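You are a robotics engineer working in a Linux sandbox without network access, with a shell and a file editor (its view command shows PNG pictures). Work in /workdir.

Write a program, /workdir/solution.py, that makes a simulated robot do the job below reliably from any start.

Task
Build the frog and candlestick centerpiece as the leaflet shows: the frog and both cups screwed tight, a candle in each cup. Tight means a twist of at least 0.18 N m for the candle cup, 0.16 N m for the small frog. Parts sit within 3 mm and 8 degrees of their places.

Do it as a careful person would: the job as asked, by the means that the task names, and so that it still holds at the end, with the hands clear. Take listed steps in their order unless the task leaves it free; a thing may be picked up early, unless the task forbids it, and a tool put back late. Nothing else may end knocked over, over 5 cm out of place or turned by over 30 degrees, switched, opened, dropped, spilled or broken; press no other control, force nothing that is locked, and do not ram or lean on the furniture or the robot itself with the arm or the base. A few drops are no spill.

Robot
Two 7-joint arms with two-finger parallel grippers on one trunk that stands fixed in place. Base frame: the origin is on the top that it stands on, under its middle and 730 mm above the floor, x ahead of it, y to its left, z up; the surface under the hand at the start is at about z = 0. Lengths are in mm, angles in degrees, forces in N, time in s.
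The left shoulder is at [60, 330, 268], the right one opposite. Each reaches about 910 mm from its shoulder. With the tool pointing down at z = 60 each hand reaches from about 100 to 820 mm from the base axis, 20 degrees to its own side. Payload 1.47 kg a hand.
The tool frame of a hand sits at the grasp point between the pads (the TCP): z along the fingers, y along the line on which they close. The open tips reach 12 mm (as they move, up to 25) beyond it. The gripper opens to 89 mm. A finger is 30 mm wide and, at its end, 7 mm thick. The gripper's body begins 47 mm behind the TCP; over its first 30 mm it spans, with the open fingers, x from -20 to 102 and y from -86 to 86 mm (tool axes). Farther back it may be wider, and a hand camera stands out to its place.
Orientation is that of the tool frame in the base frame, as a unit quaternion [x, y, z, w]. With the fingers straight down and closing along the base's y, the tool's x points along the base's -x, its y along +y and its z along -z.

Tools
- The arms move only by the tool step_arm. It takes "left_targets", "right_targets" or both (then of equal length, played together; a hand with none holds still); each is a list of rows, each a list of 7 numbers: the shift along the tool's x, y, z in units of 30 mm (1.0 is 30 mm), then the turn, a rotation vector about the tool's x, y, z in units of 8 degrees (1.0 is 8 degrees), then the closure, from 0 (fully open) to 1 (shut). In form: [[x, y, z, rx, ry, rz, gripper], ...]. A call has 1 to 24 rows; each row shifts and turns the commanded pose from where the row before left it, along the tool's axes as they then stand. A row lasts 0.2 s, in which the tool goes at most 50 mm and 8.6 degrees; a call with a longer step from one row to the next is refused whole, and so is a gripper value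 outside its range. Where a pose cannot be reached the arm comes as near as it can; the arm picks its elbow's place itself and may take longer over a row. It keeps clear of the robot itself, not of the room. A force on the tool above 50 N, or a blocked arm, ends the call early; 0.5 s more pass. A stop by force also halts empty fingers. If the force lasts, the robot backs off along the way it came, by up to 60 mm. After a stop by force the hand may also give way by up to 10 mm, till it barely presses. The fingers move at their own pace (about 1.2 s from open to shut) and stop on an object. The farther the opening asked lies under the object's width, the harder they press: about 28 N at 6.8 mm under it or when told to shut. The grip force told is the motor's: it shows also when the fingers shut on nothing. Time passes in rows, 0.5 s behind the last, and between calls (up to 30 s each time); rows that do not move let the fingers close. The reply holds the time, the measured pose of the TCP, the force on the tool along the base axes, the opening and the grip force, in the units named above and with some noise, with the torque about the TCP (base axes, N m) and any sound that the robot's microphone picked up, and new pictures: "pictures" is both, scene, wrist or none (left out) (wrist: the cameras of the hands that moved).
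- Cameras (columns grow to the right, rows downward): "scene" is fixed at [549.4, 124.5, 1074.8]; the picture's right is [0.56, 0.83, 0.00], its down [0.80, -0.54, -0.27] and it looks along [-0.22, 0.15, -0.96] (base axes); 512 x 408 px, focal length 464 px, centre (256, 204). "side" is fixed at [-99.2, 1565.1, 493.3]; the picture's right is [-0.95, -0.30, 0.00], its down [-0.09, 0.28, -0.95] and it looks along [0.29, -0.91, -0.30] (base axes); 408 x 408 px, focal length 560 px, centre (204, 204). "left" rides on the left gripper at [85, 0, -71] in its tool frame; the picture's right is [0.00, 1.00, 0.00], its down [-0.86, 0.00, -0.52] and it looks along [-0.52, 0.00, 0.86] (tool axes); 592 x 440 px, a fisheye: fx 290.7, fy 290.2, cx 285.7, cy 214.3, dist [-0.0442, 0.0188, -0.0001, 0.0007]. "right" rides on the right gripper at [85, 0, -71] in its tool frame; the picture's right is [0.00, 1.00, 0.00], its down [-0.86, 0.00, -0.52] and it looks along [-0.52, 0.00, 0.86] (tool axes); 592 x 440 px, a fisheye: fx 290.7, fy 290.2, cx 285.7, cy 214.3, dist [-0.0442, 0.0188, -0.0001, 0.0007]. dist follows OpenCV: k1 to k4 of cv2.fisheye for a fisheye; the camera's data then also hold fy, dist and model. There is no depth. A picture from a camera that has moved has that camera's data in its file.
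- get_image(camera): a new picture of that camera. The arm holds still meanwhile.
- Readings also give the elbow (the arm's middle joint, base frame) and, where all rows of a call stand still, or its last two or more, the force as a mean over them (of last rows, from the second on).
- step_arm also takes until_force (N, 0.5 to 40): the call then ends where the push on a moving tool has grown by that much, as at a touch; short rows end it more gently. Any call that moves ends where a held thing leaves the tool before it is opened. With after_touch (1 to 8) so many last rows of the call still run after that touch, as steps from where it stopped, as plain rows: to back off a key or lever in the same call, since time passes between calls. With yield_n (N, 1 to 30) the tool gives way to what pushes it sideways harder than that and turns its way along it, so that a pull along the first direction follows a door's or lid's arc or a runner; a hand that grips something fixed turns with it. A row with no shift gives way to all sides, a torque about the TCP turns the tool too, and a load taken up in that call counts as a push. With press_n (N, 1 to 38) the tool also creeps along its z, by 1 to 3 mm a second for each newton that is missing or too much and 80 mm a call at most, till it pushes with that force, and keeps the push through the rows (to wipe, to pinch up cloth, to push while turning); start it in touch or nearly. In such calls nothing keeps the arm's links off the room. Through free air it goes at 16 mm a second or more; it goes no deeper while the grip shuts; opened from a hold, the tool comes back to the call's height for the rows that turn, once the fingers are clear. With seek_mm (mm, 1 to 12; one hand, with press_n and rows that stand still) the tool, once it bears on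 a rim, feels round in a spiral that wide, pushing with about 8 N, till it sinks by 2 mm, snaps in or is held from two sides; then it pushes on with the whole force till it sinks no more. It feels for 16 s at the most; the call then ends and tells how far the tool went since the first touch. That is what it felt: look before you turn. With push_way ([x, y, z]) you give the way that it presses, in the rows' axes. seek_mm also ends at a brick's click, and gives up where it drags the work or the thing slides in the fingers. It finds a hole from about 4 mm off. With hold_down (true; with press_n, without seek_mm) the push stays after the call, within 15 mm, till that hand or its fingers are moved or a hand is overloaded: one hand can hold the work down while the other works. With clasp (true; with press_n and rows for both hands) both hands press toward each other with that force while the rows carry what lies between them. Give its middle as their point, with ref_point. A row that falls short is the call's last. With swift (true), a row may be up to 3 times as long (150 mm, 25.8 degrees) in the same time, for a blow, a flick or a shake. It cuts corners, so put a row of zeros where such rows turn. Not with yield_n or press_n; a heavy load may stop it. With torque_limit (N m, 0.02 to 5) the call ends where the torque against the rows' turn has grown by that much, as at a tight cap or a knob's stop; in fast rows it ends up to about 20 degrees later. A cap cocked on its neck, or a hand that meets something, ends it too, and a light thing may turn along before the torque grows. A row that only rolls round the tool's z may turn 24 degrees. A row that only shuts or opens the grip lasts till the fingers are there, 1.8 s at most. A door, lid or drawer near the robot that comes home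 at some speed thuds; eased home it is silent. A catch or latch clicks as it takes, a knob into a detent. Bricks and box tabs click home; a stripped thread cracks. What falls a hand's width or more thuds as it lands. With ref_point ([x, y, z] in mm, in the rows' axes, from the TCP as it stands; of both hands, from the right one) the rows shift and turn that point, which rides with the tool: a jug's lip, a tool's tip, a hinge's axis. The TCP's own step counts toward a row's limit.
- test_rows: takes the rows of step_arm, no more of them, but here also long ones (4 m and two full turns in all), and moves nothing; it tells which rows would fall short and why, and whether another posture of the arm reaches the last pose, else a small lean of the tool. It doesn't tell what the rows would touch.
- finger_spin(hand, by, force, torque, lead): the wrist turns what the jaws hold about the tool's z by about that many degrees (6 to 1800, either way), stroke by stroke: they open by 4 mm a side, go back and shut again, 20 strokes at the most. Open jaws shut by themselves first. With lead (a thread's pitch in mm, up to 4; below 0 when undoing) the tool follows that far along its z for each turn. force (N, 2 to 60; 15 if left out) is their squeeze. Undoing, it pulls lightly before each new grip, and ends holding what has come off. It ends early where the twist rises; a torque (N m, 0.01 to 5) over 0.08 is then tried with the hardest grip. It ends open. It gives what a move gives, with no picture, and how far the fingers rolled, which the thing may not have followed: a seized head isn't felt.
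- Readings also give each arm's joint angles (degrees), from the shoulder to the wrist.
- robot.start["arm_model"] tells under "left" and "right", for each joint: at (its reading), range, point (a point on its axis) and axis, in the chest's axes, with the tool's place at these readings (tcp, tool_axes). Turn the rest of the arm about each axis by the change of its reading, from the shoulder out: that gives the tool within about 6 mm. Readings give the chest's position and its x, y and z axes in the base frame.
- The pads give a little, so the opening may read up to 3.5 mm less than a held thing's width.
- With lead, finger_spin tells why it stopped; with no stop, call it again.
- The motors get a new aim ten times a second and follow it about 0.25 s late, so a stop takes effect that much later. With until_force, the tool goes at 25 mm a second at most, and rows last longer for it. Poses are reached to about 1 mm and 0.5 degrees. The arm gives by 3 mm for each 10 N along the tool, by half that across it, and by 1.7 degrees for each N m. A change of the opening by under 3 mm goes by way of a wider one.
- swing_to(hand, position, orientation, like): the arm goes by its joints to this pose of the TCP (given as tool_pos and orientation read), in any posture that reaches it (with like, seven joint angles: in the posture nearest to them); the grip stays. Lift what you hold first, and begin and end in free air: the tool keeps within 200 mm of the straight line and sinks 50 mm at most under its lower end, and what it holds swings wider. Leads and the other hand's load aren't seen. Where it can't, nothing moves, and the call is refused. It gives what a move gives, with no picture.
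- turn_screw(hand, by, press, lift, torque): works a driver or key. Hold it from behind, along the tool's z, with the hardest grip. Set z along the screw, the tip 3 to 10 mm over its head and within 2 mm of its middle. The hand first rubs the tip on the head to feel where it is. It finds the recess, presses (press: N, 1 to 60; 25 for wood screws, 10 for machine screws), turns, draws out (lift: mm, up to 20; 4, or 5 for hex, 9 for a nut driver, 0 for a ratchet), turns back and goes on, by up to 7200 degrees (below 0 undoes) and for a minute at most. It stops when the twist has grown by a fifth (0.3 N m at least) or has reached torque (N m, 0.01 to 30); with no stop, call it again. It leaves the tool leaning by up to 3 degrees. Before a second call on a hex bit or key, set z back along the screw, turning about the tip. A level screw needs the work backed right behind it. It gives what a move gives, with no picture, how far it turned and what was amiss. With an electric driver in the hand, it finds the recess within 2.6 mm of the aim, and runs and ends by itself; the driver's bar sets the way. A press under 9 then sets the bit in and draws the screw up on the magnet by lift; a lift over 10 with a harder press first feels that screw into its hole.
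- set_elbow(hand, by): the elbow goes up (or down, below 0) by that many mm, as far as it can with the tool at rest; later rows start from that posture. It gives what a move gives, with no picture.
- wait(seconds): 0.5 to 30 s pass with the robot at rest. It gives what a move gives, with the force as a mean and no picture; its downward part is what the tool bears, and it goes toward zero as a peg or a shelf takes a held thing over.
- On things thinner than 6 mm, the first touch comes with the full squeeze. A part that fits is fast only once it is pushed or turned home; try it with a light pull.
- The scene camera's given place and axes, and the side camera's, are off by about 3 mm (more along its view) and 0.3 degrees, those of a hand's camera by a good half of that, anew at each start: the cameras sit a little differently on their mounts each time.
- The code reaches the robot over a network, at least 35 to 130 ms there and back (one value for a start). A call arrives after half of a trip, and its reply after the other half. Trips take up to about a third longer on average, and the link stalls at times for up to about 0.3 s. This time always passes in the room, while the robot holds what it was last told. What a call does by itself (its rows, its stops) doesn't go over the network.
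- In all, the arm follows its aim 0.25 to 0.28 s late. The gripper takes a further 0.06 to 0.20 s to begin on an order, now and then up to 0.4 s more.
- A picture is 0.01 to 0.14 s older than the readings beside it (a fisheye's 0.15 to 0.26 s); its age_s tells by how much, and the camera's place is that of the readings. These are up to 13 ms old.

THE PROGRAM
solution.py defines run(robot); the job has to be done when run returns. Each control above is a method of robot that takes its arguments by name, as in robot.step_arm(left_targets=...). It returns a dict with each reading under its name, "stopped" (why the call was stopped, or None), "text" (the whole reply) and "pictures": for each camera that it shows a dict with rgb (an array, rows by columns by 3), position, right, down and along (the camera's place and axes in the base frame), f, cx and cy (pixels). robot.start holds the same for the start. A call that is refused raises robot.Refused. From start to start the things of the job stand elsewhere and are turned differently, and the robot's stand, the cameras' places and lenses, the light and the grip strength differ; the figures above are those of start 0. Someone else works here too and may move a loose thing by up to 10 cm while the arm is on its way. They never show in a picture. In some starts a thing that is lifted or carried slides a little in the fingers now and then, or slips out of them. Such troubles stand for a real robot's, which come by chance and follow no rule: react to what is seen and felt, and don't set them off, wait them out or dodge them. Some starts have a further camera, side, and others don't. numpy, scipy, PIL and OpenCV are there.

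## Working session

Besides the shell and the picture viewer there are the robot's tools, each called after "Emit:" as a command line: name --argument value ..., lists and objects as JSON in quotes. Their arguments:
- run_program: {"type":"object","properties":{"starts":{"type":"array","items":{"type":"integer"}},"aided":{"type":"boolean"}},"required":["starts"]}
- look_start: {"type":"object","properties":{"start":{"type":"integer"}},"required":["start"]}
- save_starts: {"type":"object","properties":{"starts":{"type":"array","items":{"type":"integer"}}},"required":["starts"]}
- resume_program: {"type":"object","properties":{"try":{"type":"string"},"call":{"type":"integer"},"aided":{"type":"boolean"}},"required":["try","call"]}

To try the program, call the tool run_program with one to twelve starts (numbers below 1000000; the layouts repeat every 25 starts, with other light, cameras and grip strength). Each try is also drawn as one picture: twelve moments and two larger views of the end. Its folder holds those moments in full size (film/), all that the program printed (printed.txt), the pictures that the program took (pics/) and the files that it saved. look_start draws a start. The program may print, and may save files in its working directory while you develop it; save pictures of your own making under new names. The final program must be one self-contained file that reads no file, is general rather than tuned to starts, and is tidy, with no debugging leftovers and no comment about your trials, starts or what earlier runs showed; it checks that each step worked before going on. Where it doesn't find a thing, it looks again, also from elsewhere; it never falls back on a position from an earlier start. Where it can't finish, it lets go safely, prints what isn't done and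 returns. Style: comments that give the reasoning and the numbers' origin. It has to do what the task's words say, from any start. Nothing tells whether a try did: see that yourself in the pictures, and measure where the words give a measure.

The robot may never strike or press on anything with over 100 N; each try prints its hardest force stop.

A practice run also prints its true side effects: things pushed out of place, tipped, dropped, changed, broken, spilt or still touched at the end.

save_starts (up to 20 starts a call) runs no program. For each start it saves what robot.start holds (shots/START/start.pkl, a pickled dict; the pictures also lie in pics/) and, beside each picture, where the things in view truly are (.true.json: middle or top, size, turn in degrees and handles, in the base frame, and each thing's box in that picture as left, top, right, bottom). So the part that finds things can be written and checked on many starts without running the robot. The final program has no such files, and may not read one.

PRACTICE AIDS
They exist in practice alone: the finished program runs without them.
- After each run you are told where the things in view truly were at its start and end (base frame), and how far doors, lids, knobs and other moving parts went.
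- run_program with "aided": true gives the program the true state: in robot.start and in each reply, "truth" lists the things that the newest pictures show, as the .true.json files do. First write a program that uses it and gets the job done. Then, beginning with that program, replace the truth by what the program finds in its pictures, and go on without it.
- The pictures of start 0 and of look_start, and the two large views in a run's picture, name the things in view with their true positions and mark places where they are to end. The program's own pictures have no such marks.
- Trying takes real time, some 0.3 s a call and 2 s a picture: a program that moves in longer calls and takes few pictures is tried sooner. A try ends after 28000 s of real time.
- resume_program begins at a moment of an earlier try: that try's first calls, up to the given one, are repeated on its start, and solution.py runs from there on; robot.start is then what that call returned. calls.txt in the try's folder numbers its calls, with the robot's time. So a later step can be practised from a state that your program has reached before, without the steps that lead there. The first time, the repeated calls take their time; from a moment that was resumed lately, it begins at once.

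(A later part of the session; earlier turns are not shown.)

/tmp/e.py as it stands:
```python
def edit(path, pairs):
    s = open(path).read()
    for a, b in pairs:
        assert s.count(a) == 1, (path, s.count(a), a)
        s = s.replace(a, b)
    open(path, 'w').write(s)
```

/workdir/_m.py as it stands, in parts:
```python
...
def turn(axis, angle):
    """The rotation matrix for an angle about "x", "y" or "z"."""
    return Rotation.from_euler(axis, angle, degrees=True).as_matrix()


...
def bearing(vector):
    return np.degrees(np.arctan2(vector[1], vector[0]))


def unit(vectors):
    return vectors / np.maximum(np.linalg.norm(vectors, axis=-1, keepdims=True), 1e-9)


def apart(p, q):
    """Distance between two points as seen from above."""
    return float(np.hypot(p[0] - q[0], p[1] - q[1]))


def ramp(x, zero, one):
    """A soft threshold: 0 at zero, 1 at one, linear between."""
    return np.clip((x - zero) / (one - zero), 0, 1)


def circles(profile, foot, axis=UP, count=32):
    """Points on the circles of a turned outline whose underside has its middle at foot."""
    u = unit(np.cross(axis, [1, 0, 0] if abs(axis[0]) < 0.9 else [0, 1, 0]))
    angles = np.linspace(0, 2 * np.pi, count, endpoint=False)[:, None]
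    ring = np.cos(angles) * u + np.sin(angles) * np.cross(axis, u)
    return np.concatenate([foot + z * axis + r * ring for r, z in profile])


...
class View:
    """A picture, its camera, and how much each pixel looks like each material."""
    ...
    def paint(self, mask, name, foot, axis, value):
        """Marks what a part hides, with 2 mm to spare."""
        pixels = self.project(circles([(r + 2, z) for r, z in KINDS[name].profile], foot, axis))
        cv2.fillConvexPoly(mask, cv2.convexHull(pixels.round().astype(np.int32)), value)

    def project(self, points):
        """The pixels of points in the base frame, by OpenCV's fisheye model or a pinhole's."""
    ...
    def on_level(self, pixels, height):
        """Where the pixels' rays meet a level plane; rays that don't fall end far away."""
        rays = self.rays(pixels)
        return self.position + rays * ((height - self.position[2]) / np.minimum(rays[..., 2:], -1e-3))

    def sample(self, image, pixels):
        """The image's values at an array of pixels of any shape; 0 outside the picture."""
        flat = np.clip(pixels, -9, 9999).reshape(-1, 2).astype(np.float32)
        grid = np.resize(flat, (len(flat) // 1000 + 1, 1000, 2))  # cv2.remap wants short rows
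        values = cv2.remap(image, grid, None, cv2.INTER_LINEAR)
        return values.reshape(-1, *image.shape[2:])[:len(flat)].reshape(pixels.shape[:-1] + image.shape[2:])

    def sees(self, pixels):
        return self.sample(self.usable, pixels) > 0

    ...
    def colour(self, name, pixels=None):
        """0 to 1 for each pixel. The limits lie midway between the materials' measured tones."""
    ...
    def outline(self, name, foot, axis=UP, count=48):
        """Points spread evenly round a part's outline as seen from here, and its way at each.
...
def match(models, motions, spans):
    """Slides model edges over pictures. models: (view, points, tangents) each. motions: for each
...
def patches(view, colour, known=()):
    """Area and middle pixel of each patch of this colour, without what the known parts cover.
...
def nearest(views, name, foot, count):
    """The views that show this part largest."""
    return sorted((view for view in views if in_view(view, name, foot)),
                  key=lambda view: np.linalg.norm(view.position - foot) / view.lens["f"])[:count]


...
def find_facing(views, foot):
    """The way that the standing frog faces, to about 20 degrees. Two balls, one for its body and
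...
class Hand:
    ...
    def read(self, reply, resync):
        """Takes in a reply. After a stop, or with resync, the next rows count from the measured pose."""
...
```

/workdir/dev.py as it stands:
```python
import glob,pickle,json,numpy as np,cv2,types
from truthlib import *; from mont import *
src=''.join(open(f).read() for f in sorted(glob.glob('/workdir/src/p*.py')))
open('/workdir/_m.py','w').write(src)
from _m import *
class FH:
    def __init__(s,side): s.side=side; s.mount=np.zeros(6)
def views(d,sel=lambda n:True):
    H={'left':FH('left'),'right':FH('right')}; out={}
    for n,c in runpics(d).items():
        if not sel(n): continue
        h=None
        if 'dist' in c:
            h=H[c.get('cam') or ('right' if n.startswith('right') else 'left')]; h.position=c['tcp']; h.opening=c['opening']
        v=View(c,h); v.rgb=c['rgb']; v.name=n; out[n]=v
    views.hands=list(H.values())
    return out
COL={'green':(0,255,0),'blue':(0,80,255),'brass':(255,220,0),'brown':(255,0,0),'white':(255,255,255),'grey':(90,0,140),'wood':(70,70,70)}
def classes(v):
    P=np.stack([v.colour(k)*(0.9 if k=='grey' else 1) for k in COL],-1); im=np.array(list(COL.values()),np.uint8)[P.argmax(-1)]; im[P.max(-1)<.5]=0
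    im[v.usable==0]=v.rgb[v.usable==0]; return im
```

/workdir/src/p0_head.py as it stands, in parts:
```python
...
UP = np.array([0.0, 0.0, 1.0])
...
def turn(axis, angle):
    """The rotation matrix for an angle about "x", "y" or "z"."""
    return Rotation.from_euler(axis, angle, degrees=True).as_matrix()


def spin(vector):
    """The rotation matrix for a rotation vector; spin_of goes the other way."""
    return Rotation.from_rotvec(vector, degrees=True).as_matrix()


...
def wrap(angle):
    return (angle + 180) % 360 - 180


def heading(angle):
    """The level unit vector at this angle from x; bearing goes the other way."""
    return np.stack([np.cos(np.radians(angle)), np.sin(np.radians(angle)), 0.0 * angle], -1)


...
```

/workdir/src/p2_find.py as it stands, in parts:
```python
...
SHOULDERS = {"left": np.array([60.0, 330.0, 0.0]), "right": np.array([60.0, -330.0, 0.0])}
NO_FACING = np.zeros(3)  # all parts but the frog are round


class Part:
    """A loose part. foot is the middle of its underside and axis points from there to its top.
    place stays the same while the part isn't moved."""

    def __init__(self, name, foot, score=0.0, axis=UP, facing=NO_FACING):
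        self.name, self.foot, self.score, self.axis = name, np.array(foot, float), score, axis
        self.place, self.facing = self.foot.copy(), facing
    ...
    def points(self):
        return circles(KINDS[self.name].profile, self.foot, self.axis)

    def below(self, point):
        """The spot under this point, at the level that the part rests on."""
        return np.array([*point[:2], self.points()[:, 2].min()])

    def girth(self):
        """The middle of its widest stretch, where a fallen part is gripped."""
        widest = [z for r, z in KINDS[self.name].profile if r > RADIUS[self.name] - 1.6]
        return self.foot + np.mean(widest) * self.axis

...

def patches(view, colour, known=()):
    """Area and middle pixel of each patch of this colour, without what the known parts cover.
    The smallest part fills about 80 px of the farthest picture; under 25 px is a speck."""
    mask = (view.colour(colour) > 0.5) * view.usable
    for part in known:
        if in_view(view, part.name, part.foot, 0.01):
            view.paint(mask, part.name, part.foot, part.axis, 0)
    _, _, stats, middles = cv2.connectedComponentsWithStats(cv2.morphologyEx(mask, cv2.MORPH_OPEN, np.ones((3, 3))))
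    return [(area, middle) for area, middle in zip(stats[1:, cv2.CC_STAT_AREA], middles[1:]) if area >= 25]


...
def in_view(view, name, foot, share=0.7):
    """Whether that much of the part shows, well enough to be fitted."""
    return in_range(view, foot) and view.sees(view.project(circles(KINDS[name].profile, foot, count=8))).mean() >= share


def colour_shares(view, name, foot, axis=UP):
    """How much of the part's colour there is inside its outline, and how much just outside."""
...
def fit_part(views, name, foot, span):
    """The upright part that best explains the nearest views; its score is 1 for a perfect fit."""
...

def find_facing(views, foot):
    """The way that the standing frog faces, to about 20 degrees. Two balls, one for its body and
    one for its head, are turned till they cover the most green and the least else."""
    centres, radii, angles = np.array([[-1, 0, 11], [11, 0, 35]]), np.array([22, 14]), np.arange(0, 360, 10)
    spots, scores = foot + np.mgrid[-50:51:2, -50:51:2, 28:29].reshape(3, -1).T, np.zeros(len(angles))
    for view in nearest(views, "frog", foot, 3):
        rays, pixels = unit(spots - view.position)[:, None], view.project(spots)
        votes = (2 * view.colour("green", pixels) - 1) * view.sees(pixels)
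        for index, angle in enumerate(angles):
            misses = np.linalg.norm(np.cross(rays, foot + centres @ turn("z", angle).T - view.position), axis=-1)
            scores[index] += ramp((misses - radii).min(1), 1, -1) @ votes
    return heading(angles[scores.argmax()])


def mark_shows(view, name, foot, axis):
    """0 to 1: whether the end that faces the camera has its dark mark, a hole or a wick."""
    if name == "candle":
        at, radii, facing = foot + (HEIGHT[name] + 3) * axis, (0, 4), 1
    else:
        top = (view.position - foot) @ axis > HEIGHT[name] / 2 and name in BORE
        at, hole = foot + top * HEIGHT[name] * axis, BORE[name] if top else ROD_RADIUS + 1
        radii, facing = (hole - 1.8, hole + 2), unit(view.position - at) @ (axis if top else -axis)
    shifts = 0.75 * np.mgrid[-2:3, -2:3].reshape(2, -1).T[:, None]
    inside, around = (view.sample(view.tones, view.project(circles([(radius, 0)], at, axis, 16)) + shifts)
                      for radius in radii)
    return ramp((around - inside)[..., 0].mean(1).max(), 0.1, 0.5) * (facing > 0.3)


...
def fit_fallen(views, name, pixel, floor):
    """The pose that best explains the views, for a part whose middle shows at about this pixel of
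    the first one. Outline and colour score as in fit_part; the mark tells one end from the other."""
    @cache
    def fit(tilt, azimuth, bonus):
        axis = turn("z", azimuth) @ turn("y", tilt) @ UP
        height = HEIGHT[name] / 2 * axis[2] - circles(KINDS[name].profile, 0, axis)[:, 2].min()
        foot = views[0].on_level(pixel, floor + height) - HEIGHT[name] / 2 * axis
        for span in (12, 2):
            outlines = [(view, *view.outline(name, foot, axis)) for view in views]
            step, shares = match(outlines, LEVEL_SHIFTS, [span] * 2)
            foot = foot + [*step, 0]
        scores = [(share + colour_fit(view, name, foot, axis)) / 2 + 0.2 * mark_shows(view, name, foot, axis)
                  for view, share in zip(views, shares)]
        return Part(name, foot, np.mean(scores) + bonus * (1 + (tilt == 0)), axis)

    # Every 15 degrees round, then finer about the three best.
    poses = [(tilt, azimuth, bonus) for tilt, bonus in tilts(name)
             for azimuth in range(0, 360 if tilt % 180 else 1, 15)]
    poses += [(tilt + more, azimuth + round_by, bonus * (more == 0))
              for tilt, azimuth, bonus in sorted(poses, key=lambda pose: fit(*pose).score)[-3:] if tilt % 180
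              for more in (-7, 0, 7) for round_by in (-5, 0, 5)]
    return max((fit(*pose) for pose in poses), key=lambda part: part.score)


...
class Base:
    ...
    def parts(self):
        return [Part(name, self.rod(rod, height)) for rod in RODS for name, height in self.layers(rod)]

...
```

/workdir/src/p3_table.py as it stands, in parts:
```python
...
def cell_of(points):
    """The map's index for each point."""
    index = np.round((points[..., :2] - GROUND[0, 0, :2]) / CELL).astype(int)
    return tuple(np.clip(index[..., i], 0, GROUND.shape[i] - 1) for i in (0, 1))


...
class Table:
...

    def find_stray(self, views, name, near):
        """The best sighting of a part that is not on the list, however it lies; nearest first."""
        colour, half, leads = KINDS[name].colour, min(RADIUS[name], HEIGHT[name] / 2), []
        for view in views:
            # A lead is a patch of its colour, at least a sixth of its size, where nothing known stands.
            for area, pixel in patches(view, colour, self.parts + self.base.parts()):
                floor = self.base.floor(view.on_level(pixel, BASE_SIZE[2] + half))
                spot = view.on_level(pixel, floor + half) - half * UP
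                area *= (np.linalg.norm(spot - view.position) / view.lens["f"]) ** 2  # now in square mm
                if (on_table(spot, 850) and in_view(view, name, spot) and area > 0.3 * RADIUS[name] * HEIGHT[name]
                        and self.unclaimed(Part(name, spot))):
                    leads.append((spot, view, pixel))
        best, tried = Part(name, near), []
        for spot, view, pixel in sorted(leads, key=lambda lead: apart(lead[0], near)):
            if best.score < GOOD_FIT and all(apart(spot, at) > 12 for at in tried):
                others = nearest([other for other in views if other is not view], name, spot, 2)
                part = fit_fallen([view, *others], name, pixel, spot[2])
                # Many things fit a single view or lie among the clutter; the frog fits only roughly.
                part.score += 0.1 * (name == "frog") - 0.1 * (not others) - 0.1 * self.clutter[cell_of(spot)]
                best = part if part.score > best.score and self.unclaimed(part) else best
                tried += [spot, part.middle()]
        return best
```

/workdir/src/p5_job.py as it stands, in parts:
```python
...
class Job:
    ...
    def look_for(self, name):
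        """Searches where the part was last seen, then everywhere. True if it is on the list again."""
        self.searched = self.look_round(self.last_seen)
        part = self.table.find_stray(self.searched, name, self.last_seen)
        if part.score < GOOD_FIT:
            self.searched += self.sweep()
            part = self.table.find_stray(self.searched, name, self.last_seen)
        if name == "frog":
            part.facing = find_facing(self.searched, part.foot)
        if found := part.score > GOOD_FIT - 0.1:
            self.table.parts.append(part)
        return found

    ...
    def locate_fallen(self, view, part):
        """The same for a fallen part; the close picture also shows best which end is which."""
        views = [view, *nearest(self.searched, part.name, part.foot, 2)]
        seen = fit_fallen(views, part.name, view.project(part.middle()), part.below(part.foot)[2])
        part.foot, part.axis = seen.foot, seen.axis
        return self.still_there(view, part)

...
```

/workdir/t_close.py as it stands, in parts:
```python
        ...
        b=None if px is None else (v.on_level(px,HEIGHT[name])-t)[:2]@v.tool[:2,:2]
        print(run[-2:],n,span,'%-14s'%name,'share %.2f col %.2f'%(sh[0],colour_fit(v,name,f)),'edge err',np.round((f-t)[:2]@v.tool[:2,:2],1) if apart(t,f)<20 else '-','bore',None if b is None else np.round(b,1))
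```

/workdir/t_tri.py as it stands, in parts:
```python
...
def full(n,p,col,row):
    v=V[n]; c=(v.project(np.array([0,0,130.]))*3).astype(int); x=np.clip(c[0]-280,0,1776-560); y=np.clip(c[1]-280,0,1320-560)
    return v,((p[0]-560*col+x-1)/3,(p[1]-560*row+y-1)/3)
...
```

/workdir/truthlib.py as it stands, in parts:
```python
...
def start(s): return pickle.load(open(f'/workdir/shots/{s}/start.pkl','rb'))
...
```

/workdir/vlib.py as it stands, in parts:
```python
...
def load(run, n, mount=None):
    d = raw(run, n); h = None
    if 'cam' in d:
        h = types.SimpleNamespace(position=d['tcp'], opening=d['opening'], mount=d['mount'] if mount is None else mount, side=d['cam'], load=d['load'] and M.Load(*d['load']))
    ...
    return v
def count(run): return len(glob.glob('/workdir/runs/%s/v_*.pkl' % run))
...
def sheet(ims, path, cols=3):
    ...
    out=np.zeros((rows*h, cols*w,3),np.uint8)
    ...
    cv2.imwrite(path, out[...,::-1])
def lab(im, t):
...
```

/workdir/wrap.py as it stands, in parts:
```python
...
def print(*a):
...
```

```bash
cd /workdir && cat > plib.py <<'EOF'
from vlib import *
import json, sys
CA=np.array([[0, 1, 0], [-0.856, 0, -0.517], [-0.517, 0, 0.856]])
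def listing(run):
    for f in sorted(glob.glob('runs/%s/pics/*.json'%run)):
        d=json.load(open(f))
        if 'dist' not in d: continue
        A=np.array([d['right'],d['down'],d['along']]); T=A.T@CA; tcp=np.array(d['position'])-T@[85,0,-71]
        yield f.split('/')[-1][:-5],tcp,T,d
def pview(run,n,opening=60,mount=np.zeros(6)):
    for name,tcp,T,d in listing(run):
        if int(name.split('_')[0])==n:
            d=dict(d); d['rgb']=cv2.imread('runs/%s/pics/%s.png'%(run,name))[...,::-1].copy()
            v=M.View(d,types.SimpleNamespace(position=tcp,opening=opening,mount=mount)); v.rgb=d['rgb']; v.n=n; return v
if __name__=='__main__':
    run=sys.argv[1]
    if len(sys.argv)==2:
        print(' | '.join('%s %s y%.0f l%.0f'%(n[:5],np.round(t).astype(int),np.degrees(np.arctan2(T[1,0],T[0,0])),np.degrees(np.arccos(min(1,-T[2,2])))) for n,t,T,d in list(listing(run))[24:]))
    else:
        ns=[int(a) for a in sys.argv[2:]]
        sheet([lab(pview(run,n).rgb,str(n)) for n in ns],'view/s.png',3)
EOF
python3 plib.py 047_start93; echo; python3 plib.py 047_start99
```

```text
065_r [  99 -454   77] y-71 l25 | 071_r [  98 -434   27] y-70 l25 | 082_r [ 385 -381  217] y-9 l25 | 088_r [ 384 -381  160] y-9 l25 | 096_r [ 382 -381  216] y-9 l25 | 102_r [ 458 -135   88] y26 l0 | 109_r [ 454 -133   38] y27 l0 | 119_r [ 369 -339  270] y98 l1 | 122_r [ 369 -339  271] y-2 l0 | 124_r [ 369 -339  271] y-102 l0 | 134_l [468 -91  88] y-8 l20 | 138_l [447 -90  30] y-8 l20 | 161_r [ 417 -100  273] y-67 l0 | 163_r [412 -97 273] y33 l0 | 166_r [413 -98 273] y133 l0 | 171_r [508 -46  89] y32 l0 | 177_r [510 -49  37] y32 l0 | 185_r [ 386 -378  231] y51 l0 | 192_r [ 385 -381  170] y51 l0 | 198_r [ 384 -381  228] y51 l0 | 204_r [118 -67  74] y-2 l10 | 207_r [109 -66  28] y-2 l10 | 218_r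 [ 379 -382  218] y-9 l10 | 225_r [ 380 -380  161] y-9 l10 | 231_r [ 378 -381  217] y-9 l10 | 238_r [ 501 -677  108] y-38 l0 | 244_r [ 500 -674   32] y-38 l0 | 253_r [ 383 -380  224] y-9 l1 | 259_r [ 384 -381  164] y-9 l0 | 266_r [ 386 -381  221] y-9 l0 | 272_r [ 249 -648  120] y-39 l0 | 278_r [ 254 -647   26] y-39 l0 | 280_r [ 254 -647   26] y-39 l0 | 300_r [ 331 -163  120] y-28 l0 | 306_r [ 334 -159   26] y-28 l0 | 308_r [ 333 -159   26] y-28 l0 | 315_r [ 300 -180  270] y-68 l0 | 317_r [ 300 -182  271] y32 l0 | 319_r [ 299 -181  270] y132 l0 | 323_r [ 236 -200   95] y57 l1 | 328_r [ 235 -201   37] y57 l0 | 345_r [ 308 -138  270] y138 l0 | 347_r [ 308 -137  272] y38 l0 | 349_r [ 308 -138  272] y-62 l0 | 353_l [ 63 714 283] y0 l1 | 355_l [278 645 284] y-35 l0 | 357_l [418 461 289] y-70 l0 | 359_l [428 234 286] y-105 l1 | 361_l [305  40 286] y-140 l0 | 363_l [304  42 288] y-50 l1 | 365_l [304  41 288] y40 l1 | 367_l [427 236 288] y75 l0 | 369_l [418 463 289] y110 l1 | 371_l [282 647 286] y145 l0 | 374_l [ 62 712 284] y180 l0 | 377_r [  63 -711  291] y-180 l0 | 379_r [ 279 -641  294] y-145 l0 | 381_r [ 416 -459  289] y-110 l0 | 383_r [ 426 -233  291] y-75 l1 | 385_r [304 -39 292] y-40 l0 | 387_r [304 -39 292] y50 l0 | 389_r [303 -38 291] y140 l0 | 391_r [ 426 -232  293] y105 l0 | 393_r [ 416 -462  293] y70 l0 | 396_r [ 277 -644  291] y35 l0 | 398_r [  62 -709  290] y-0 l0 | 404_l [ 280 -145   91] y-123 l20 | 413_r [ 317 -118   86] y22 l35 | 421_l [ 286 -135   89] y-141 l20 | 427_l [ 313 -124   82] y5 l35 | 432_l [ 335 -108   51] y-156 l65 | 440_r [ 290 -133  120] y61 l0 | 445_r [ 303 -138  120] y69 l1 | 451_r [ 298 -134   26] y69 l1 | 459_r [ 295 -134  123] y59 l0 | 463_r [ 302 -134   26] y59 l0 | 465_r [ 302 -134   26] y59 l0 | 474_r [ 380 -381  214] y91 l0 | 480_r [ 380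 -379  158] y91 l0 | 493_r [ 380 -381  215] y111 l0 | 499_r [ 378 -381  158] y111 l0 | 512_r [ 375 -378  211] y91 l0 | 518_r [ 378 -380  159] y92 l0 | 537_r [ 376 -101  268] y136 l0 | 539_r [ 378 -101  268] y36 l0 | 541_r [ 377 -101  268] y-64 l0 | 545_r [412 -77 120] y16 l0 | 550_r [410 -77  26] y16 l0 | 552_r [410 -78  26] y16 l0 | 559_r [ 380 -379  216] y111 l0 | 565_r [ 379 -382  158] y111 l0 | 580_r [ 380 -381  213] y91 l0 | 586_r [ 379 -380  157] y91 l0 | 601_r [ 378 -382  215] y111 l0 | 607_r [ 377 -379  158] y111 l1 | 626_r [341 -83 272] y142 l0 | 628_r [341 -82 272] y42 l0 | 630_r [342 -82 272] y-58 l0 | 634_r [374 -54 121] y22 l0 | 639_r [371 -58  26] y21 l0 | 641_r [371 -57  26] y22 l0 | 649_r [ 377 -373  215] y91 l0 | 655_r [ 378 -376  158] y91 l0

070_r [ 264 -172   79] y38 l0 | 074_r [ 281 -158  269] y-62 l0 | 077_r [ 281 -158  269] y38 l0 | 079_r [ 280 -158  270] y138 l0 | 084_r [ 218 -150   78] y49 l0 | 089_r [ 219 -151   23] y49 l0 | 098_r [310  65 213] y58 l0 | 105_r [309  69 156] y58 l0 | 111_r [310  69 212] y58 l0 | 122_l [206 237  87] y-12 l10 | 126_l [197 241  40] y-12 l10 | 137_l [304  74 229] y-46 l10 | 141_l [306  71 171] y-47 l10 | 148_l [306  71 226] y-46 l10 | 155_l [152 413  74] y44 l25 | 160_l [136 403  29] y44 l25 | 170_l [309  65 220] y-47 l25 | 177_l [311  66 162] y-46 l25 | 184_l [311  67 218] y-46 l25 | 190_l [ 431 -206  109] y-35 l0 | 197_l [ 428 -203   31] y-35 l1 | 207_r [ 390 -214  272] y-81 l0 | 209_r [ 388 -214  272] y19 l0 | 211_r [ 389 -214  272] y119 l0
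```

```bash
cd /workdir && python3 - <<'EOF'
from plib import *
ims=[]
for n in (280,308,323,328,404,427,432,440,451,465,474,480,499,545,550,552,565,641):
    v=pview('047_start93',n); ims.append(lab(cv2.resize(v.rgb[130:380,160:410],None,fx=1.1,fy=1.1),str(n)))
sheet(ims,'view/s.png',6)
EOF
```

```text
(no output)
```

View /workdir/view/s.png

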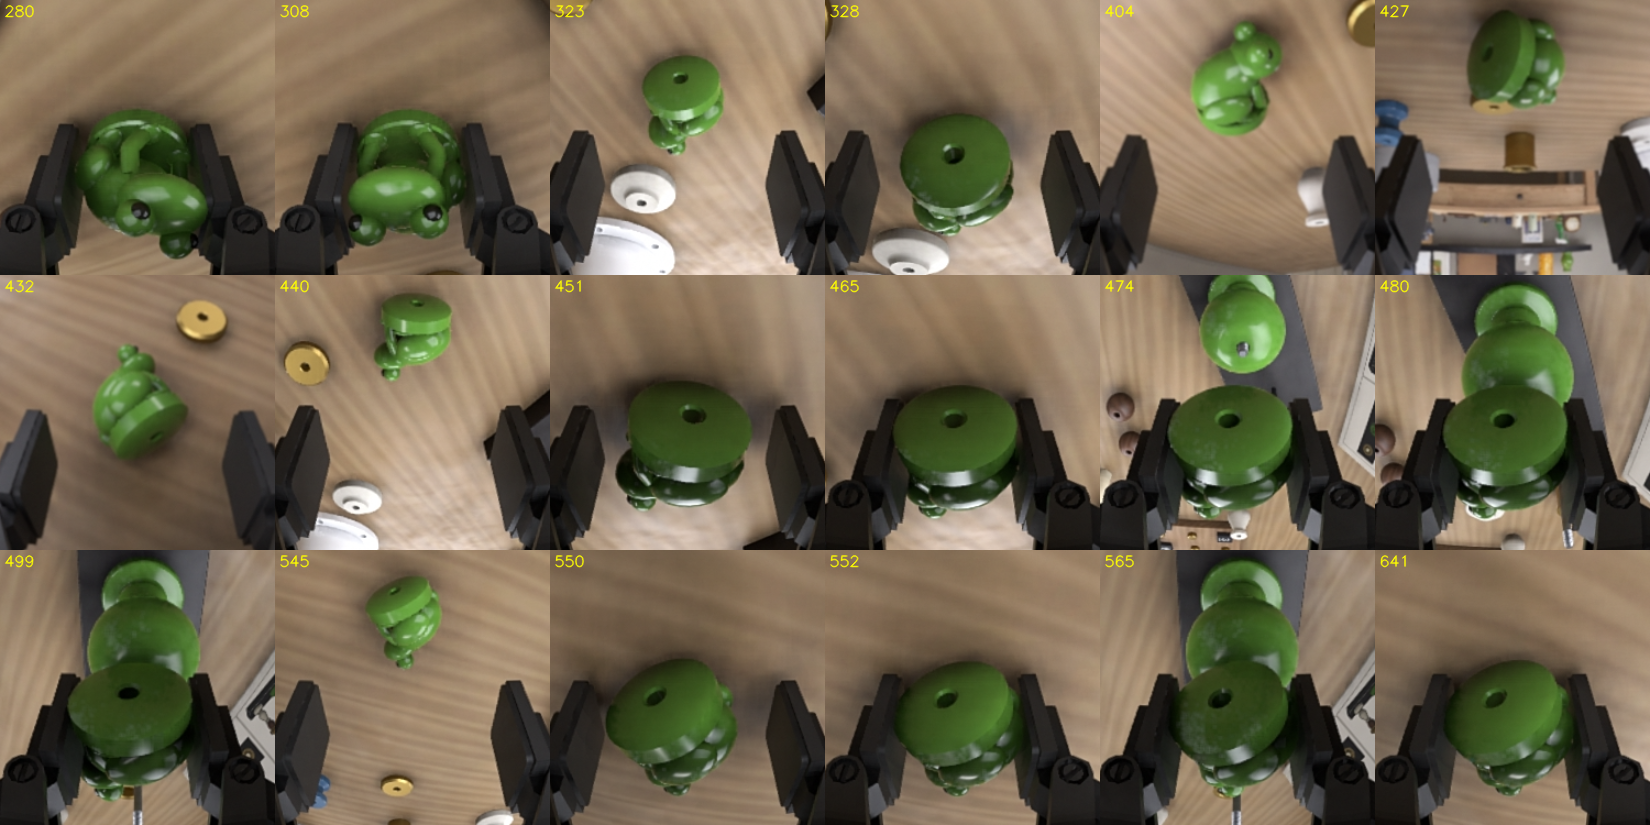

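```bash
cd /workdir && python3 plib.py 047_start99 207 209 211
```

```text
(no output)
```

View /workdir/view/s.png

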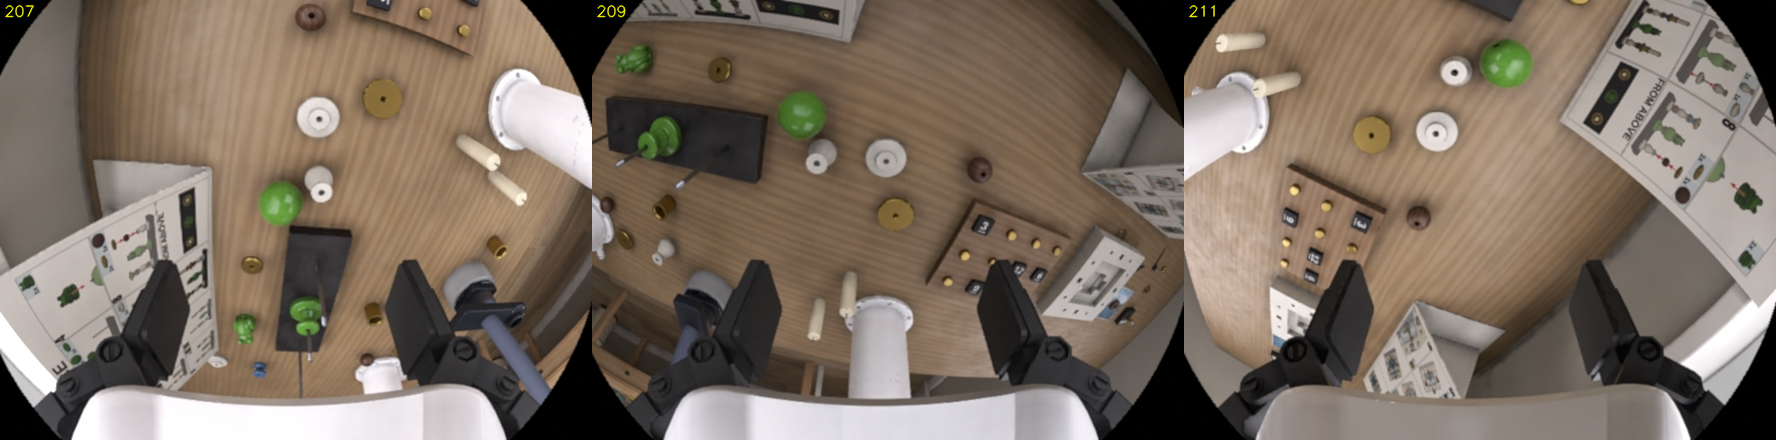

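```bash
cd /workdir && cat > t_fdata.py <<'EOF'
from plib import *
import os
sets=[]
for d in sorted(glob.glob('runs/045_*')+glob.glob('runs/041_*')+glob.glob('runs/040_*')):
    run=os.path.basename(d); L=open(d+'/log.txt').read()
    m=re.search(r'= locate pic(\d+) Part\(frog \[(.*?)\].*-> True\n(?:(?!PRINT).*\n){1,8}?.*still_there pic(\d+) Part\(frog \[(.*?)\]',L)
    if not m: continue
    first=np.array(m[2].split(),float); foot=np.array([*np.array(m[4].split(),float)[:2],0])
    if 'PRINT frog' in L[:m.start()]: continue
    above,between=load(run,int(m[1])),load(run,int(m[3]))
    mounts={}
    for n in range(24,count(run)):
        r=pickle.load(open('runs/%s/v_%03d.pkl'%(run,n),'rb'))
        if 'cam' in r: mounts[r['cam']]=r['mount']
    sv=[]
    for n in range(2,24):
        r=pickle.load(open('runs/%s/v_%03d.pkl'%(run,n),'rb'))
        if 'cam' in r and M.apart(r['tcp'],foot)<330: sv.append(load(run,n,mounts.get(r['cam'],np.zeros(6))))
    vs=M.nearest(sv,'frog',foot,3)+[above,between]
    f=M.find_facing(vs[-2:],foot)
    sets.append((run,vs,foot,M.bearing(f)))
    print(run,foot,len(vs),round(M.bearing(f)),round(M.bearing(M.find_facing(vs[:-2],foot))),end=' | ')
for k,ns in dict(A=(315,317,319,323,328),B=(345,347,349,404,413,421,427,432,440,445),C=(537,539,541,545,550),D=(626,628,630,634,639)).items():
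    vs=[pview('047_start93',n,89 if i<3 else 68) for i,n in enumerate(ns)]
    sets.append((k,vs,None,None))
for s in sets:
    for v in s[1]: v.hand=None
pickle.dump(sets,open('/tmp/frogs.pkl','wb'))
EOF
time python3 t_fdata.py; python3 - <<'EOF'
from plib import *
sets=pickle.load(open('/tmp/frogs.pkl','rb'))
B=[s for s in sets if s[0]=='B'][0][1]
ims=[]
for v in B[:9]+[sets[0][1][3],sets[1][1][3],sets[2][1][3]]:
    at=np.array([305,-125,20.]) if v in B else v.tcp*[1,1,0]+[0,0,25]
    c=v.project(at).astype(int); h=int(48/np.linalg.norm(v.position-at)*290)
    P=np.pad(v.rgb,((200,200),(200,200),(0,0)))[c[1]+200-h:c[1]+200+h,c[0]+200-h:c[0]+200+h]
    G=np.pad(v.colour('green'),200)[c[1]+200-h:c[1]+200+h,c[0]+200-h:c[0]+200+h]
    im=cv2.resize(P,(270,270),interpolation=cv2.INTER_CUBIC); g=cv2.resize(G.astype(np.float32),(270,270))>0.5
    cs,_=cv2.findContours(g.astype(np.uint8),cv2.RETR_LIST,cv2.CHAIN_APPROX_NONE); cv2.drawContours(im,cs,-1,(255,0,0),1)
    ims.append(lab(im,str(v.n)))
sheet(ims,'view/s.png',6)
EOF
```

```text
040_start14 [234.9 111.8   0. ] 5 -30 0 | 040_start43 [ 253.8 -647.8    0. ] 5 -100 -80 | 040_start46 [454.9  13.7   0. ] 5 170 170 | 040_start49 [408.2 151.1   0. ] 5 110 100 | 040_start50 [453.9 502.5   0. ] 5 140 140 | 040_start51 [  37.5 -180.8    0. ] 5 -30 -20 | 040_start52 [  21.1 -140.5    0. ] 5 60 80 | 040_start53 [ 443.5 -210.7    0. ] 5 40 30 | 040_start54 [ 338.1 -135.8    0. ] 5 90 80 | 040_start55 [251.2 -58.5   0. ] 5 -10 -30 | 040_start56 [ 206.3 -466.6    0. ] 5 -170 180 | 040_start57 [225.2 165.5   0. ] 5 150 150 | 041_start58 [203.1 127.6   0. ] 5 180 170 | 041_start59 [246.9  37.3   0. ] 5 20 30 | 041_start60 [ 395.4 -358.5    0. ] 5 120 120 | 041_start61 [272.2 -25.3   0. ] 5 30 30 | 041_start62 [ 453.1 -166.5    0. ] 5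 30 90 | 041_start63 [123.4 129.1   0. ] 5 -120 -120 | 041_start64 [234.6 111.8   0. ] 5 -20 0 | 041_start65 [153.5 132.2   0. ] 5 60 70 | 041_start66 [101.2 209.    0. ] 5 -50 -70 | 041_start67 [ 367.7 -307.3    0. ] 5 -80 -80 | 041_start68 [ 253.8 -648.2    0. ] 5 -100 -80 | 045_start62 [ 454.7 -166.5    0. ] 5 90 100 | 045_start70 [ 369.2 -383.     0. ] 5 -10 0 | 045_start71 [455.   13.4   0. ] 5 170 170 | 045_start72 [371.6  42.2   0. ] 5 30 30 | 045_start73 [ 453.8 -101.9    0. ] 5 -60 -60 | 045_start75 [454.  503.7   0. ] 5 150 140 | 045_start76 [  37.7 -180.4    0. ] 5 -30 -20 | 045_start77 [  21.2 -140.9    0. ] 5 70 90 | 045_start78 [ 443.7 -211.     0. ] 5 40 30 | 045_start79 [ 338.4 -135.5    0. ] 5 90 80 | 045_start80 [250.9 -59.6   0. ] 5 -20 -30 | 
real	0m9.962s
user	0m6.821s
sys	0m2.498s
```

View /workdir/view/s.png

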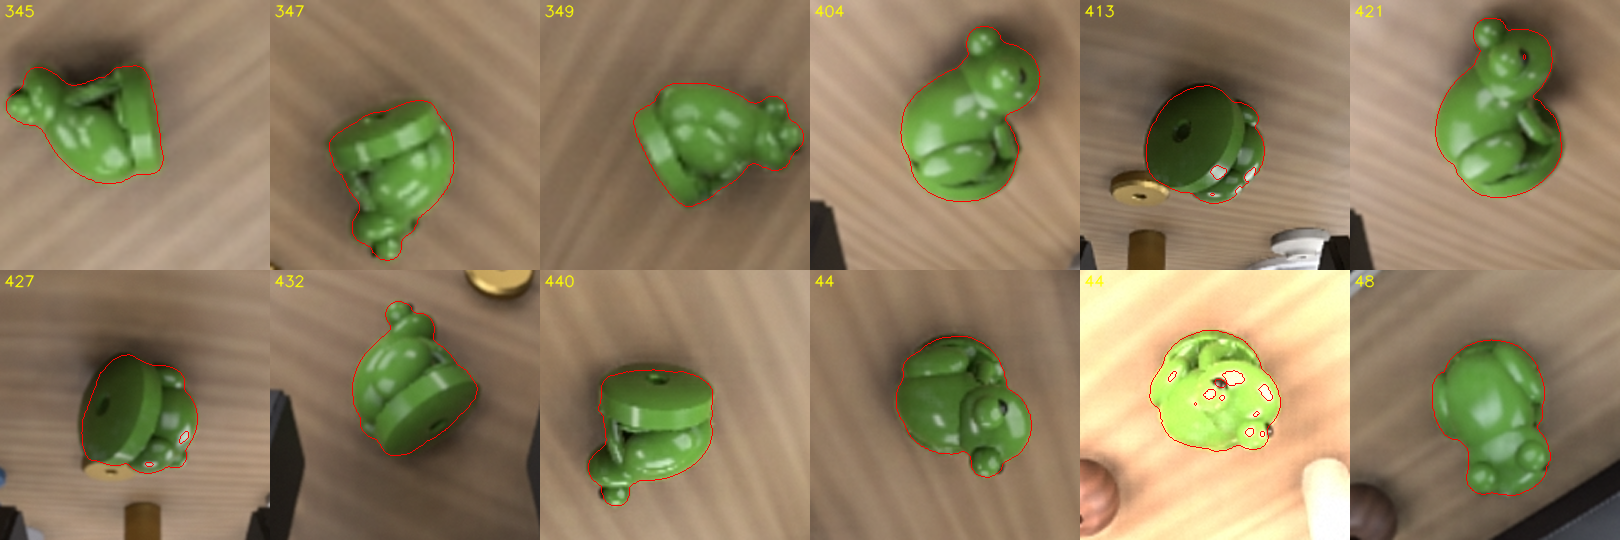

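```bash
cd /workdir && cat > t_fmodel.py <<'EOF'
from plib import *
from scipy.optimize import least_squares
sets=pickle.load(open('/tmp/frogs.pkl','rb'))
P0=np.array([(-5,0.1,19,14),(2,0.1,27,12),(-8,13,13,7),(1,13,13,7),(12,7,12,4),(11,7,20,4),(11,3,38,10),(12,7,47,5)],float)
PL=np.concatenate([M.circles([(16.5,3.5)],0,count=20),M.circles([(9,3.5)],0,count=8)])
def balls(P): return np.concatenate([P,P*[1,-1,1,1],np.column_stack([PL,np.full(len(PL),4)])])
def sights(vs,mid):
    out=[]
    for v in vs:
        s=M.unit(mid-v.position); a=M.unit(np.cross(s,v.axes[1])); spots=mid+np.mgrid[-45:46:2.5,-45:46:2.5].reshape(2,-1).T@[a,np.cross(s,a)]
        px=v.project(spots); ok=v.sees(px); out.append((v.position,M.unit(spots-v.position)[ok],v.colour('green',px)[ok]))
    return out
def place(B,pose):
    x,y,az,tilt,roll=pose; R=M.turn('ZYZ',[az,tilt,roll]); C=(B[:,:3]-[0,0,20])@R.T
    return C+[x,y,-(C[:,2]-B[:,3]).min()-0.5]
def res(B,pose,S):
    C=place(B,pose); out=[]
    for eye,rays,g in S:
        c=C-eye; miss=np.sqrt(np.maximum((c*c).sum(1)-(rays@c.T)**2,0))-B[:,3]
        out.append(M.ramp(miss.min(1),1.5,-1.5)-g)
    return np.concatenate(out)
if __name__=='__main__':
    B=balls(P0); D=[]
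    mids=dict(A=[232,-205],B=[305,-125],C=[412,-77],D=[374,-54])
    for run,vs,foot,f in sets[::3][:-2]+sets[-4:]:
        if foot is None:
            mid=np.array([*mids[run],20.])
            mid=np.mean([v.on_level(min(M.patches(v,'green'),key=lambda p:M.apart(v.on_level(p[1],20),mid))[1],20) for v in vs[:3]],0)
            S=sights(vs,mid); pose=min(([mid[0],mid[1],a,95,r] for a in range(0,360,20) for r in range(0,360,30)),key=lambda p:(res(B,p,S[:3])**2).sum())
            free=[0,1,2,3,4]
        else: S=sights(vs,foot+[0,0,22]); pose=[foot[0],foot[1],f,0,0]; free=[0,1,2]
        D.append([run,S,np.array(pose,float),free])
    P=P0.copy()
    for it in range(5):
        B=balls(P)
        for d in D:
            def r(u): p=d[2].copy(); p[d[3]]=u; return res(B,p,d[1])
            d[2][d[3]]=least_squares(r,d[2][d[3]],max_nfev=10).x
        s=least_squares(lambda u:np.concatenate([res(balls(u.reshape(-1,4)),d[2],d[1]) for d in D]+[0.5*(u-P0.ravel())]),P.ravel(),max_nfev=5); P=s.x.reshape(-1,4); print(it,s.cost)
    print(P.round(1))
    for d in D: r=res(balls(P),d[2],d[1]); print(d[0],d[2].round(0),'err %.3f'%(np.abs(r).sum()/sum(s[2].sum() for s in d[1])))
EOF
export OMP_NUM_THREADS=1; time python3 t_fmodel.py
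```

```text
0 606.5428856843723
1 507.4381605017755
2 498.77255553670796
3 496.62689703554605
4 496.09942814967957
[[-4.   0.1 17.6 16.9]
 [ 1.2  1.3 25.7 13.9]
 [-7.8  9.5 15.8 10.4]
 [-1.8 10.8 18.4 10.4]
 [11.1  7.1 10.4  6.9]
 [ 9.9  9.3 18.4  5.3]
 [13.8  2.6 37.7 10.8]
 [10.3  9.1 44.6  5.4]]
040_start14 [235. 113. -24.   0.   0.] err 0.081
040_start49 [410. 150. 112.   0.   0.] err 0.075
040_start52 [  20. -140.   68.    0.    0.] err 0.088
040_start55 [252. -59. -24.   0.   0.] err 0.074
041_start58 [204. 129. 181.   0.   0.] err 0.082
041_start61 [273. -25.  32.   0.   0.] err 0.083
041_start64 [235. 114. -23.   0.   0.] err 0.085
041_start67 [ 369. -307.  -81.    0.    0.] err 0.071
045_start70 [ 370. -383.   -7.    0.    0.] err 0.070
045_start73 [ 455. -103.  -65.    0.    0.] err 0.075
045_start77 [  19. -140.   68.    0.    0.] err 0.087
A [ 230. -208.  247.  100.  282.] err 0.134
B [ 294. -130.  237.   92.  300.] err 0.136
C [409. -76. 220.  93. 294.] err 0.128
D [371. -56. 226.  92. 295.] err 0.130
real	0m22.191s
user	0m21.495s
sys	0m0.574s
```

```bash
cd /workdir && python3 - <<'EOF'
import sys, re; sys.path.insert(0,'/tmp')
from e import edit
s=open('src/p2_find.py').read()
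old=s[s.index('def find_facing'):s.index('def mark_shows')]
new='''def frog_misfit(views, middle, known=()):
    """A function of the frog's foot and axes. For rays round this point it gives by how much they
    miss the frog's balls, and how far that is at odds with the green seen along them (-1 to 1)."""
    sights, grid = [], np.mgrid[-45:46:2.5, -45:46:2.5].reshape(2, -1).T
    for view in views:
        along = unit(middle - view.position)
        across = unit(np.cross(along, view.axes[1]))
        spots = middle + grid @ [across, np.cross(along, across)]
        spots = spots[view.sample(uncovered(view, known), view.project(spots)) > 0]
        if len(spots):
            sights.append((view.position, unit(spots - view.position), view.colour("green", view.project(spots))))

    def misfit(foot, axes):
        misses, odds = [[]], [[]]
        for eye, rays, green in sights:
            balls = foot + FROG[:, :3] @ axes.T - eye
            misses.append((np.sqrt(np.abs((balls ** 2).sum(1) - (rays @ balls.T) ** 2)) - FROG[:, 3]).min(1))
            odds.append(ramp(misses[-1], 1.5, -1.5) - green)
        return np.concatenate(misses), np.concatenate(odds)

    return misfit


def find_facing(views, foot):
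    """The way that the standing frog faces, to about 10 degrees."""
    misfit = frog_misfit(nearest(views, "frog", foot, 3), foot + FROG_MIDDLE * UP)
    return heading(min(range(0, 360, 5), key=lambda angle: np.linalg.norm(misfit(foot, turn("z", angle))[1])))


def fit_frog(views, pixel, floor, known):
    """How the frog stands or lies, given about where its middle shows in the first view."""
    middle = views[0].on_level(pixel, floor + FROG_MIDDLE)
    misfit = frog_misfit(views, middle, known)

    def resting(change, axes):
        """Its foot and axes on the floor after a level shift and a turn about its middle."""
        axes = spin(change[2:]) @ axes
        x, y = (middle - FROG_MIDDLE * axes[:, 2])[:2] + change[:2]
        return np.array([x, y, floor - (FROG[:, :3] @ axes[2] - FROG[:, 3]).min()]), axes

    def odds(change, axes):
        return misfit(*resting(change, axes))[1]

    # It stands, or it lies on plinth and head at a tilt of about 95 degrees. The five best are refined.
    tries = [turn("ZYZ", [azimuth, tilt, roll]) for azimuth in range(0, 360, 20)
             for tilt in (0, 95) for roll in range(0, 360 if tilt else 1, 45)]
    tries.sort(key=lambda axes: np.linalg.norm(odds(np.zeros(5), axes)))
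    fit, axes = min(((least_squares(odds, np.ones(5), args=[axes], max_nfev=15), axes) for axes in tries[:5]),
                    key=lambda result: result[0].cost)
    foot, axes = resting(fit.x, axes)
    misses = misfit(foot, axes)[0]
    score = 1 - np.abs(fit.fun[misses < 5]).sum() / max((misses < 0).sum(), 1)
    if axes[2, 2] > np.cos(np.radians(12)):
        return Part("frog", [*foot[:2], floor], score, facing=heading(bearing(axes[:, 0])))
    return Part("frog", foot, score, axes[:, 2])


'''
edit('src/p2_find.py',[(old,new),
('''NO_FACING = np.zeros(3)  # all parts but the frog are round
''','''NO_FACING = np.zeros(3)  # all parts but the frog are round
# The frog as balls (x, y, z, radius), facing along x, fitted to its outline in close-up pictures:
# the plinth, then for each side rump, chest, thigh, foot, leg, head and eye.
FROG = np.array([(*at, 4) for at in circles([(16.5, 4), (9, 4)], 0, count=16)]
                + [(x, side * y, z, radius) for side in (-1, 1) for x, y, z, radius in (
                    (-4, 0, 18, 17), (1, 1, 26, 14), (-5, 10, 17, 11), (11, 7, 11, 7), (10, 9, 18, 5),
                    (14, 3, 38, 11), (10, 9, 45, 5))])
FROG_MIDDLE = 20  # height of the middle of its bulk
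'''),
('''def patches(view, colour, known=()):
    """Area and middle pixel of each patch of this colour, without what the known parts cover.
    The smallest part fills about 80 px of the farthest picture; under 25 px is a speck."""
    mask = (view.colour(colour) > 0.5) * view.usable
    for part in known:
        if in_view(view, part.name, part.foot, 0.01):
            view.paint(mask, part.name, part.foot, part.axis, 0)
''','''def uncovered(view, known):
    """The picture's usable pixels, without those that the known parts cover."""
    mask = view.usable.copy()
    for part in known:
        if in_view(view, part.name, part.foot, 0.01):
            view.paint(mask, part.name, part.foot, part.axis, 0)
    return mask


def patches(view, colour, known=()):
    """Area and middle pixel of each patch of this colour that isn't a known part.
    The smallest part fills about 80 px of the farthest picture; under 25 px is a speck."""
    mask = (view.colour(colour) > 0.5) * uncovered(view, known)
'''),
("return np.array([*point[:2], self.points()[:, 2].min()])","return np.array([*point[:2], max(self.points()[:, 2].min(), 0)])"),
('"""The pose that best explains the views, for a part whose middle shows at about this pixel of\n    the first one.','"""The pose that best explains the views, for a round part whose middle shows at about this pixel\n    of the first one.'),
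])
edit('src/p0_head.py',[('''"""The rotation matrix for an angle about "x", "y" or "z"."""''','''"""The rotation matrix for an angle about "x", "y" or "z", or for a chain of them."""''')])
edit('src/p3_table.py',[('''    def find_stray(self''','''    def fit_stray(self, views, name, pixel, floor):
        """The pose of a part that may have fallen. The frog has to be told from the green stack."""
        if name == "frog":
            return fit_frog(views, pixel, floor, self.base.parts())
        return fit_fallen(views, name, pixel, floor)

    def find_stray(self'''),
('''part = fit_fallen([view, *others], name, pixel, spot[2])
                # Many things fit a single view or lie among the clutter; the frog fits only roughly.
                part.score += 0.1 * (name == "frog") - 0.1 * (not others) - 0.1 * self.clutter[cell_of(spot)]''',
'''part = self.fit_stray([view, *others], name, pixel, spot[2])
                # Many things fit a single view, or lie among the clutter.
                part.score -= 0.1 * (not others) + 0.1 * self.clutter[cell_of(spot)]''')])
edit('src/p5_job.py',[('''        if name == "frog":
            part.facing = find_facing(self.searched, part.foot)
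''',''),("seen = fit_fallen(views, part.name,","seen = self.table.fit_stray(views, part.name,"),
("part.foot, part.axis = seen.foot, seen.axis","part.foot, part.axis, part.facing = seen.foot, seen.axis, seen.facing")])
EOF
cat > t_ffit.py <<'EOF'
from plib import *
import time
sets=pickle.load(open('/tmp/frogs.pkl','rb'))
def px(v,at): return min(M.patches(v,'green'),key=lambda p:M.apart(v.on_level(p[1],20),at))[1]
R=[]; t=time.time()
for run,vs,foot,f in sets[:-4]:
    p=M.fit_frog(vs[:3],px(vs[0],foot),0,[])
    sfoot=M.fit_part(vs[:3],'frog',foot,10).foot
    a,b,c=[M.bearing(x) for x in (M.find_facing(vs[3:],foot),M.find_facing(vs[:3],sfoot),p.facing)]
    R.append((p.score,p.upright,M.apart(p.foot,foot),M.wrap(a-c),M.wrap(b-c),M.wrap(f-c)))
    if not p.upright or p.score<0.8 or max(map(abs,R[-1][3:5]))>15: print(run,np.round(R[-1],2))
R=np.array(R,float); print('min',R.min(0).round(2),'\nmax',R.max(0).round(2),'\nsd',R.std(0).round(2),(time.time()-t)/len(R))
mids=dict(A=[232,-205],B=[294,-130],C=[412,-77],D=[374,-54])
show=lambda p:'%s az %.0f tilt %.0f s %.2f'%(p.girth().round(0),M.bearing(p.axis),np.degrees(np.arccos(p.axis[2])),p.score)
for run,vs,_,_ in sets[-4:]:
    p=M.fit_frog(vs[:3],px(vs[0],mids[run]),0,[]); print(run,show(p))
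    for v in vs[3:]:
        q=M.fit_frog([v,*M.nearest(vs[:3],'frog',p.foot,2)],v.project(p.middle()),0,[])
        print('    ',v.n,show(q),'edge %.2f'%M.match([(v,*v.outline('frog',q.foot,q.axis))],M.LEVEL_SHIFTS,[4,4])[1][0],'col %.2f'%M.colour_shares(v,'frog',q.foot,q.axis)[0])
EOF
export OMP_NUM_THREADS=1; time python3 t_ffit.py
```

```text
040_start14 [  0.9   0.    2.7 -20.  -25.  -30. ]
040_start52 [ 0.86  0.   21.44 75.   60.   60.  ]
041_start66 [  0.82   0.    24.39 -60.   -55.   -50.  ]
min [  0.82   0.     0.58 -60.   -55.   -72.17] 
max [ 0.94  1.   24.39 75.   60.   60.  ] 
sd [ 0.03  0.28  5.05 18.07 15.9  19.9 ] 0.6026676682864919
A [ 235. -198.   21.] az -113 tilt 100 s 0.85
     323 [ 234. -199.   21.] az -113 tilt 99 s 0.86 edge 0.40 col 0.84
     328 [ 234. -199.   21.] az -112 tilt 100 s 0.86 edge 0.46 col 0.88
B [ 300. -121.   21.] az -123 tilt 90 s 0.85
     404 [ 300. -122.   23.] az -125 tilt 94 s 0.88 edge 0.36 col 0.83
     413 [ 299. -121.   20.] az -122 tilt 90 s 0.88 edge 0.37 col 0.76
     421 [ 299. -121.   23.] az -123 tilt 94 s 0.89 edge 0.36 col 0.75
     427 [ 299. -122.   20.] az -122 tilt 94 s 0.89 edge 0.42 col 0.78
     432 [ 300. -121.   21.] az -123 tilt 91 s 0.86 edge 0.35 col 0.69
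     440 [ 299. -121.   21.] az -123 tilt 91 s 0.89 edge 0.34 col 0.71
     445 [ 299. -121.   20.] az -122 tilt 92 s 0.89 edge 0.35 col 0.72
C [418. -68.  20.] az -138 tilt 94 s 0.85
     545 [417. -68.  21.] az -139 tilt 97 s 0.89 edge 0.33 col 0.72
     550 [417. -69.  20.] az -140 tilt 95 s 0.88 edge 0.42 col 0.79
D [379. -48.  21.] az -133 tilt 92 s 0.85
     634 [379. -48.  20.] az -134 tilt 88 s 0.89 edge 0.33 col 0.70
     639 [379. -47.  20.] az -133 tilt 92 s 0.88 edge 0.34 col 0.77
real	0m30.291s
user	0m29.540s
sys	0m0.527s
```

```bash
cd /workdir && cat > t_ffit2.py <<'EOF'
from plib import *
from scipy.optimize import least_squares
sets=pickle.load(open('/tmp/frogs.pkl','rb'))
def px(v,at): return min(M.patches(v,'green'),key=lambda p:M.apart(v.on_level(p[1],20),at))[1]
L=[]; ls=M.least_squares
def spy(f,x,args,**k):
    r=ls(f,x,args=args,**k); L.append((round(r.cost),round(np.degrees(np.arccos((M.spin(r.x[2:])@args[0])[2,2]))),r.nfev)); return r
M.least_squares=spy
T=[]
for run,vs,foot,f in sets[:-4]:
    L.clear(); p=M.fit_frog(vs[:3],px(vs[0],foot),0,[]); T.append(min(L)[1])
    if not p.upright: print(run,L,'mid off',(vs[0].on_level(px(vs[0],foot),20)-foot).round(),[(v.position-foot).round() for v in vs[:3]])
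print(T)
EOF
export OMP_NUM_THREADS=1; python3 t_ffit2.py
```

```text
040_start14 [(17, 29, 15), (54, 108, 15), (48, 113, 15), (17, 24, 15), (47, 115, 15)] mid off [ 5. -0. 20.] [array([  6., -97., 362.]), array([   3., -129.,  362.]), array([137., -18., 363.])]
040_start52 [(40, 86, 15), (38, 84, 15), (46, 94, 15), (46, 101, 15), (45, 99, 15)] mid off [ 2.  3. 20.] [array([220., 157., 360.]), array([346.,  46., 360.]), array([338., 165., 360.])]
041_start66 [(55, 99, 15), (56, 91, 15), (53, 96, 15), (58, 94, 15), (50, 87, 15)] mid off [ 4. -6. 20.] [array([ 136., -226.,  363.]), array([ 269., -116.,  364.]), array([302., -60., 364.])]
[24, 0, 3, 2, 4, 2, 84, 1, 4, 2, 2, 2, 4, 2, 3, 2, 4, 1, 1, 4, 87, 2, 4, 3, 2, 3, 3, 3, 2, 2, 3, 2, 2, 2]
```

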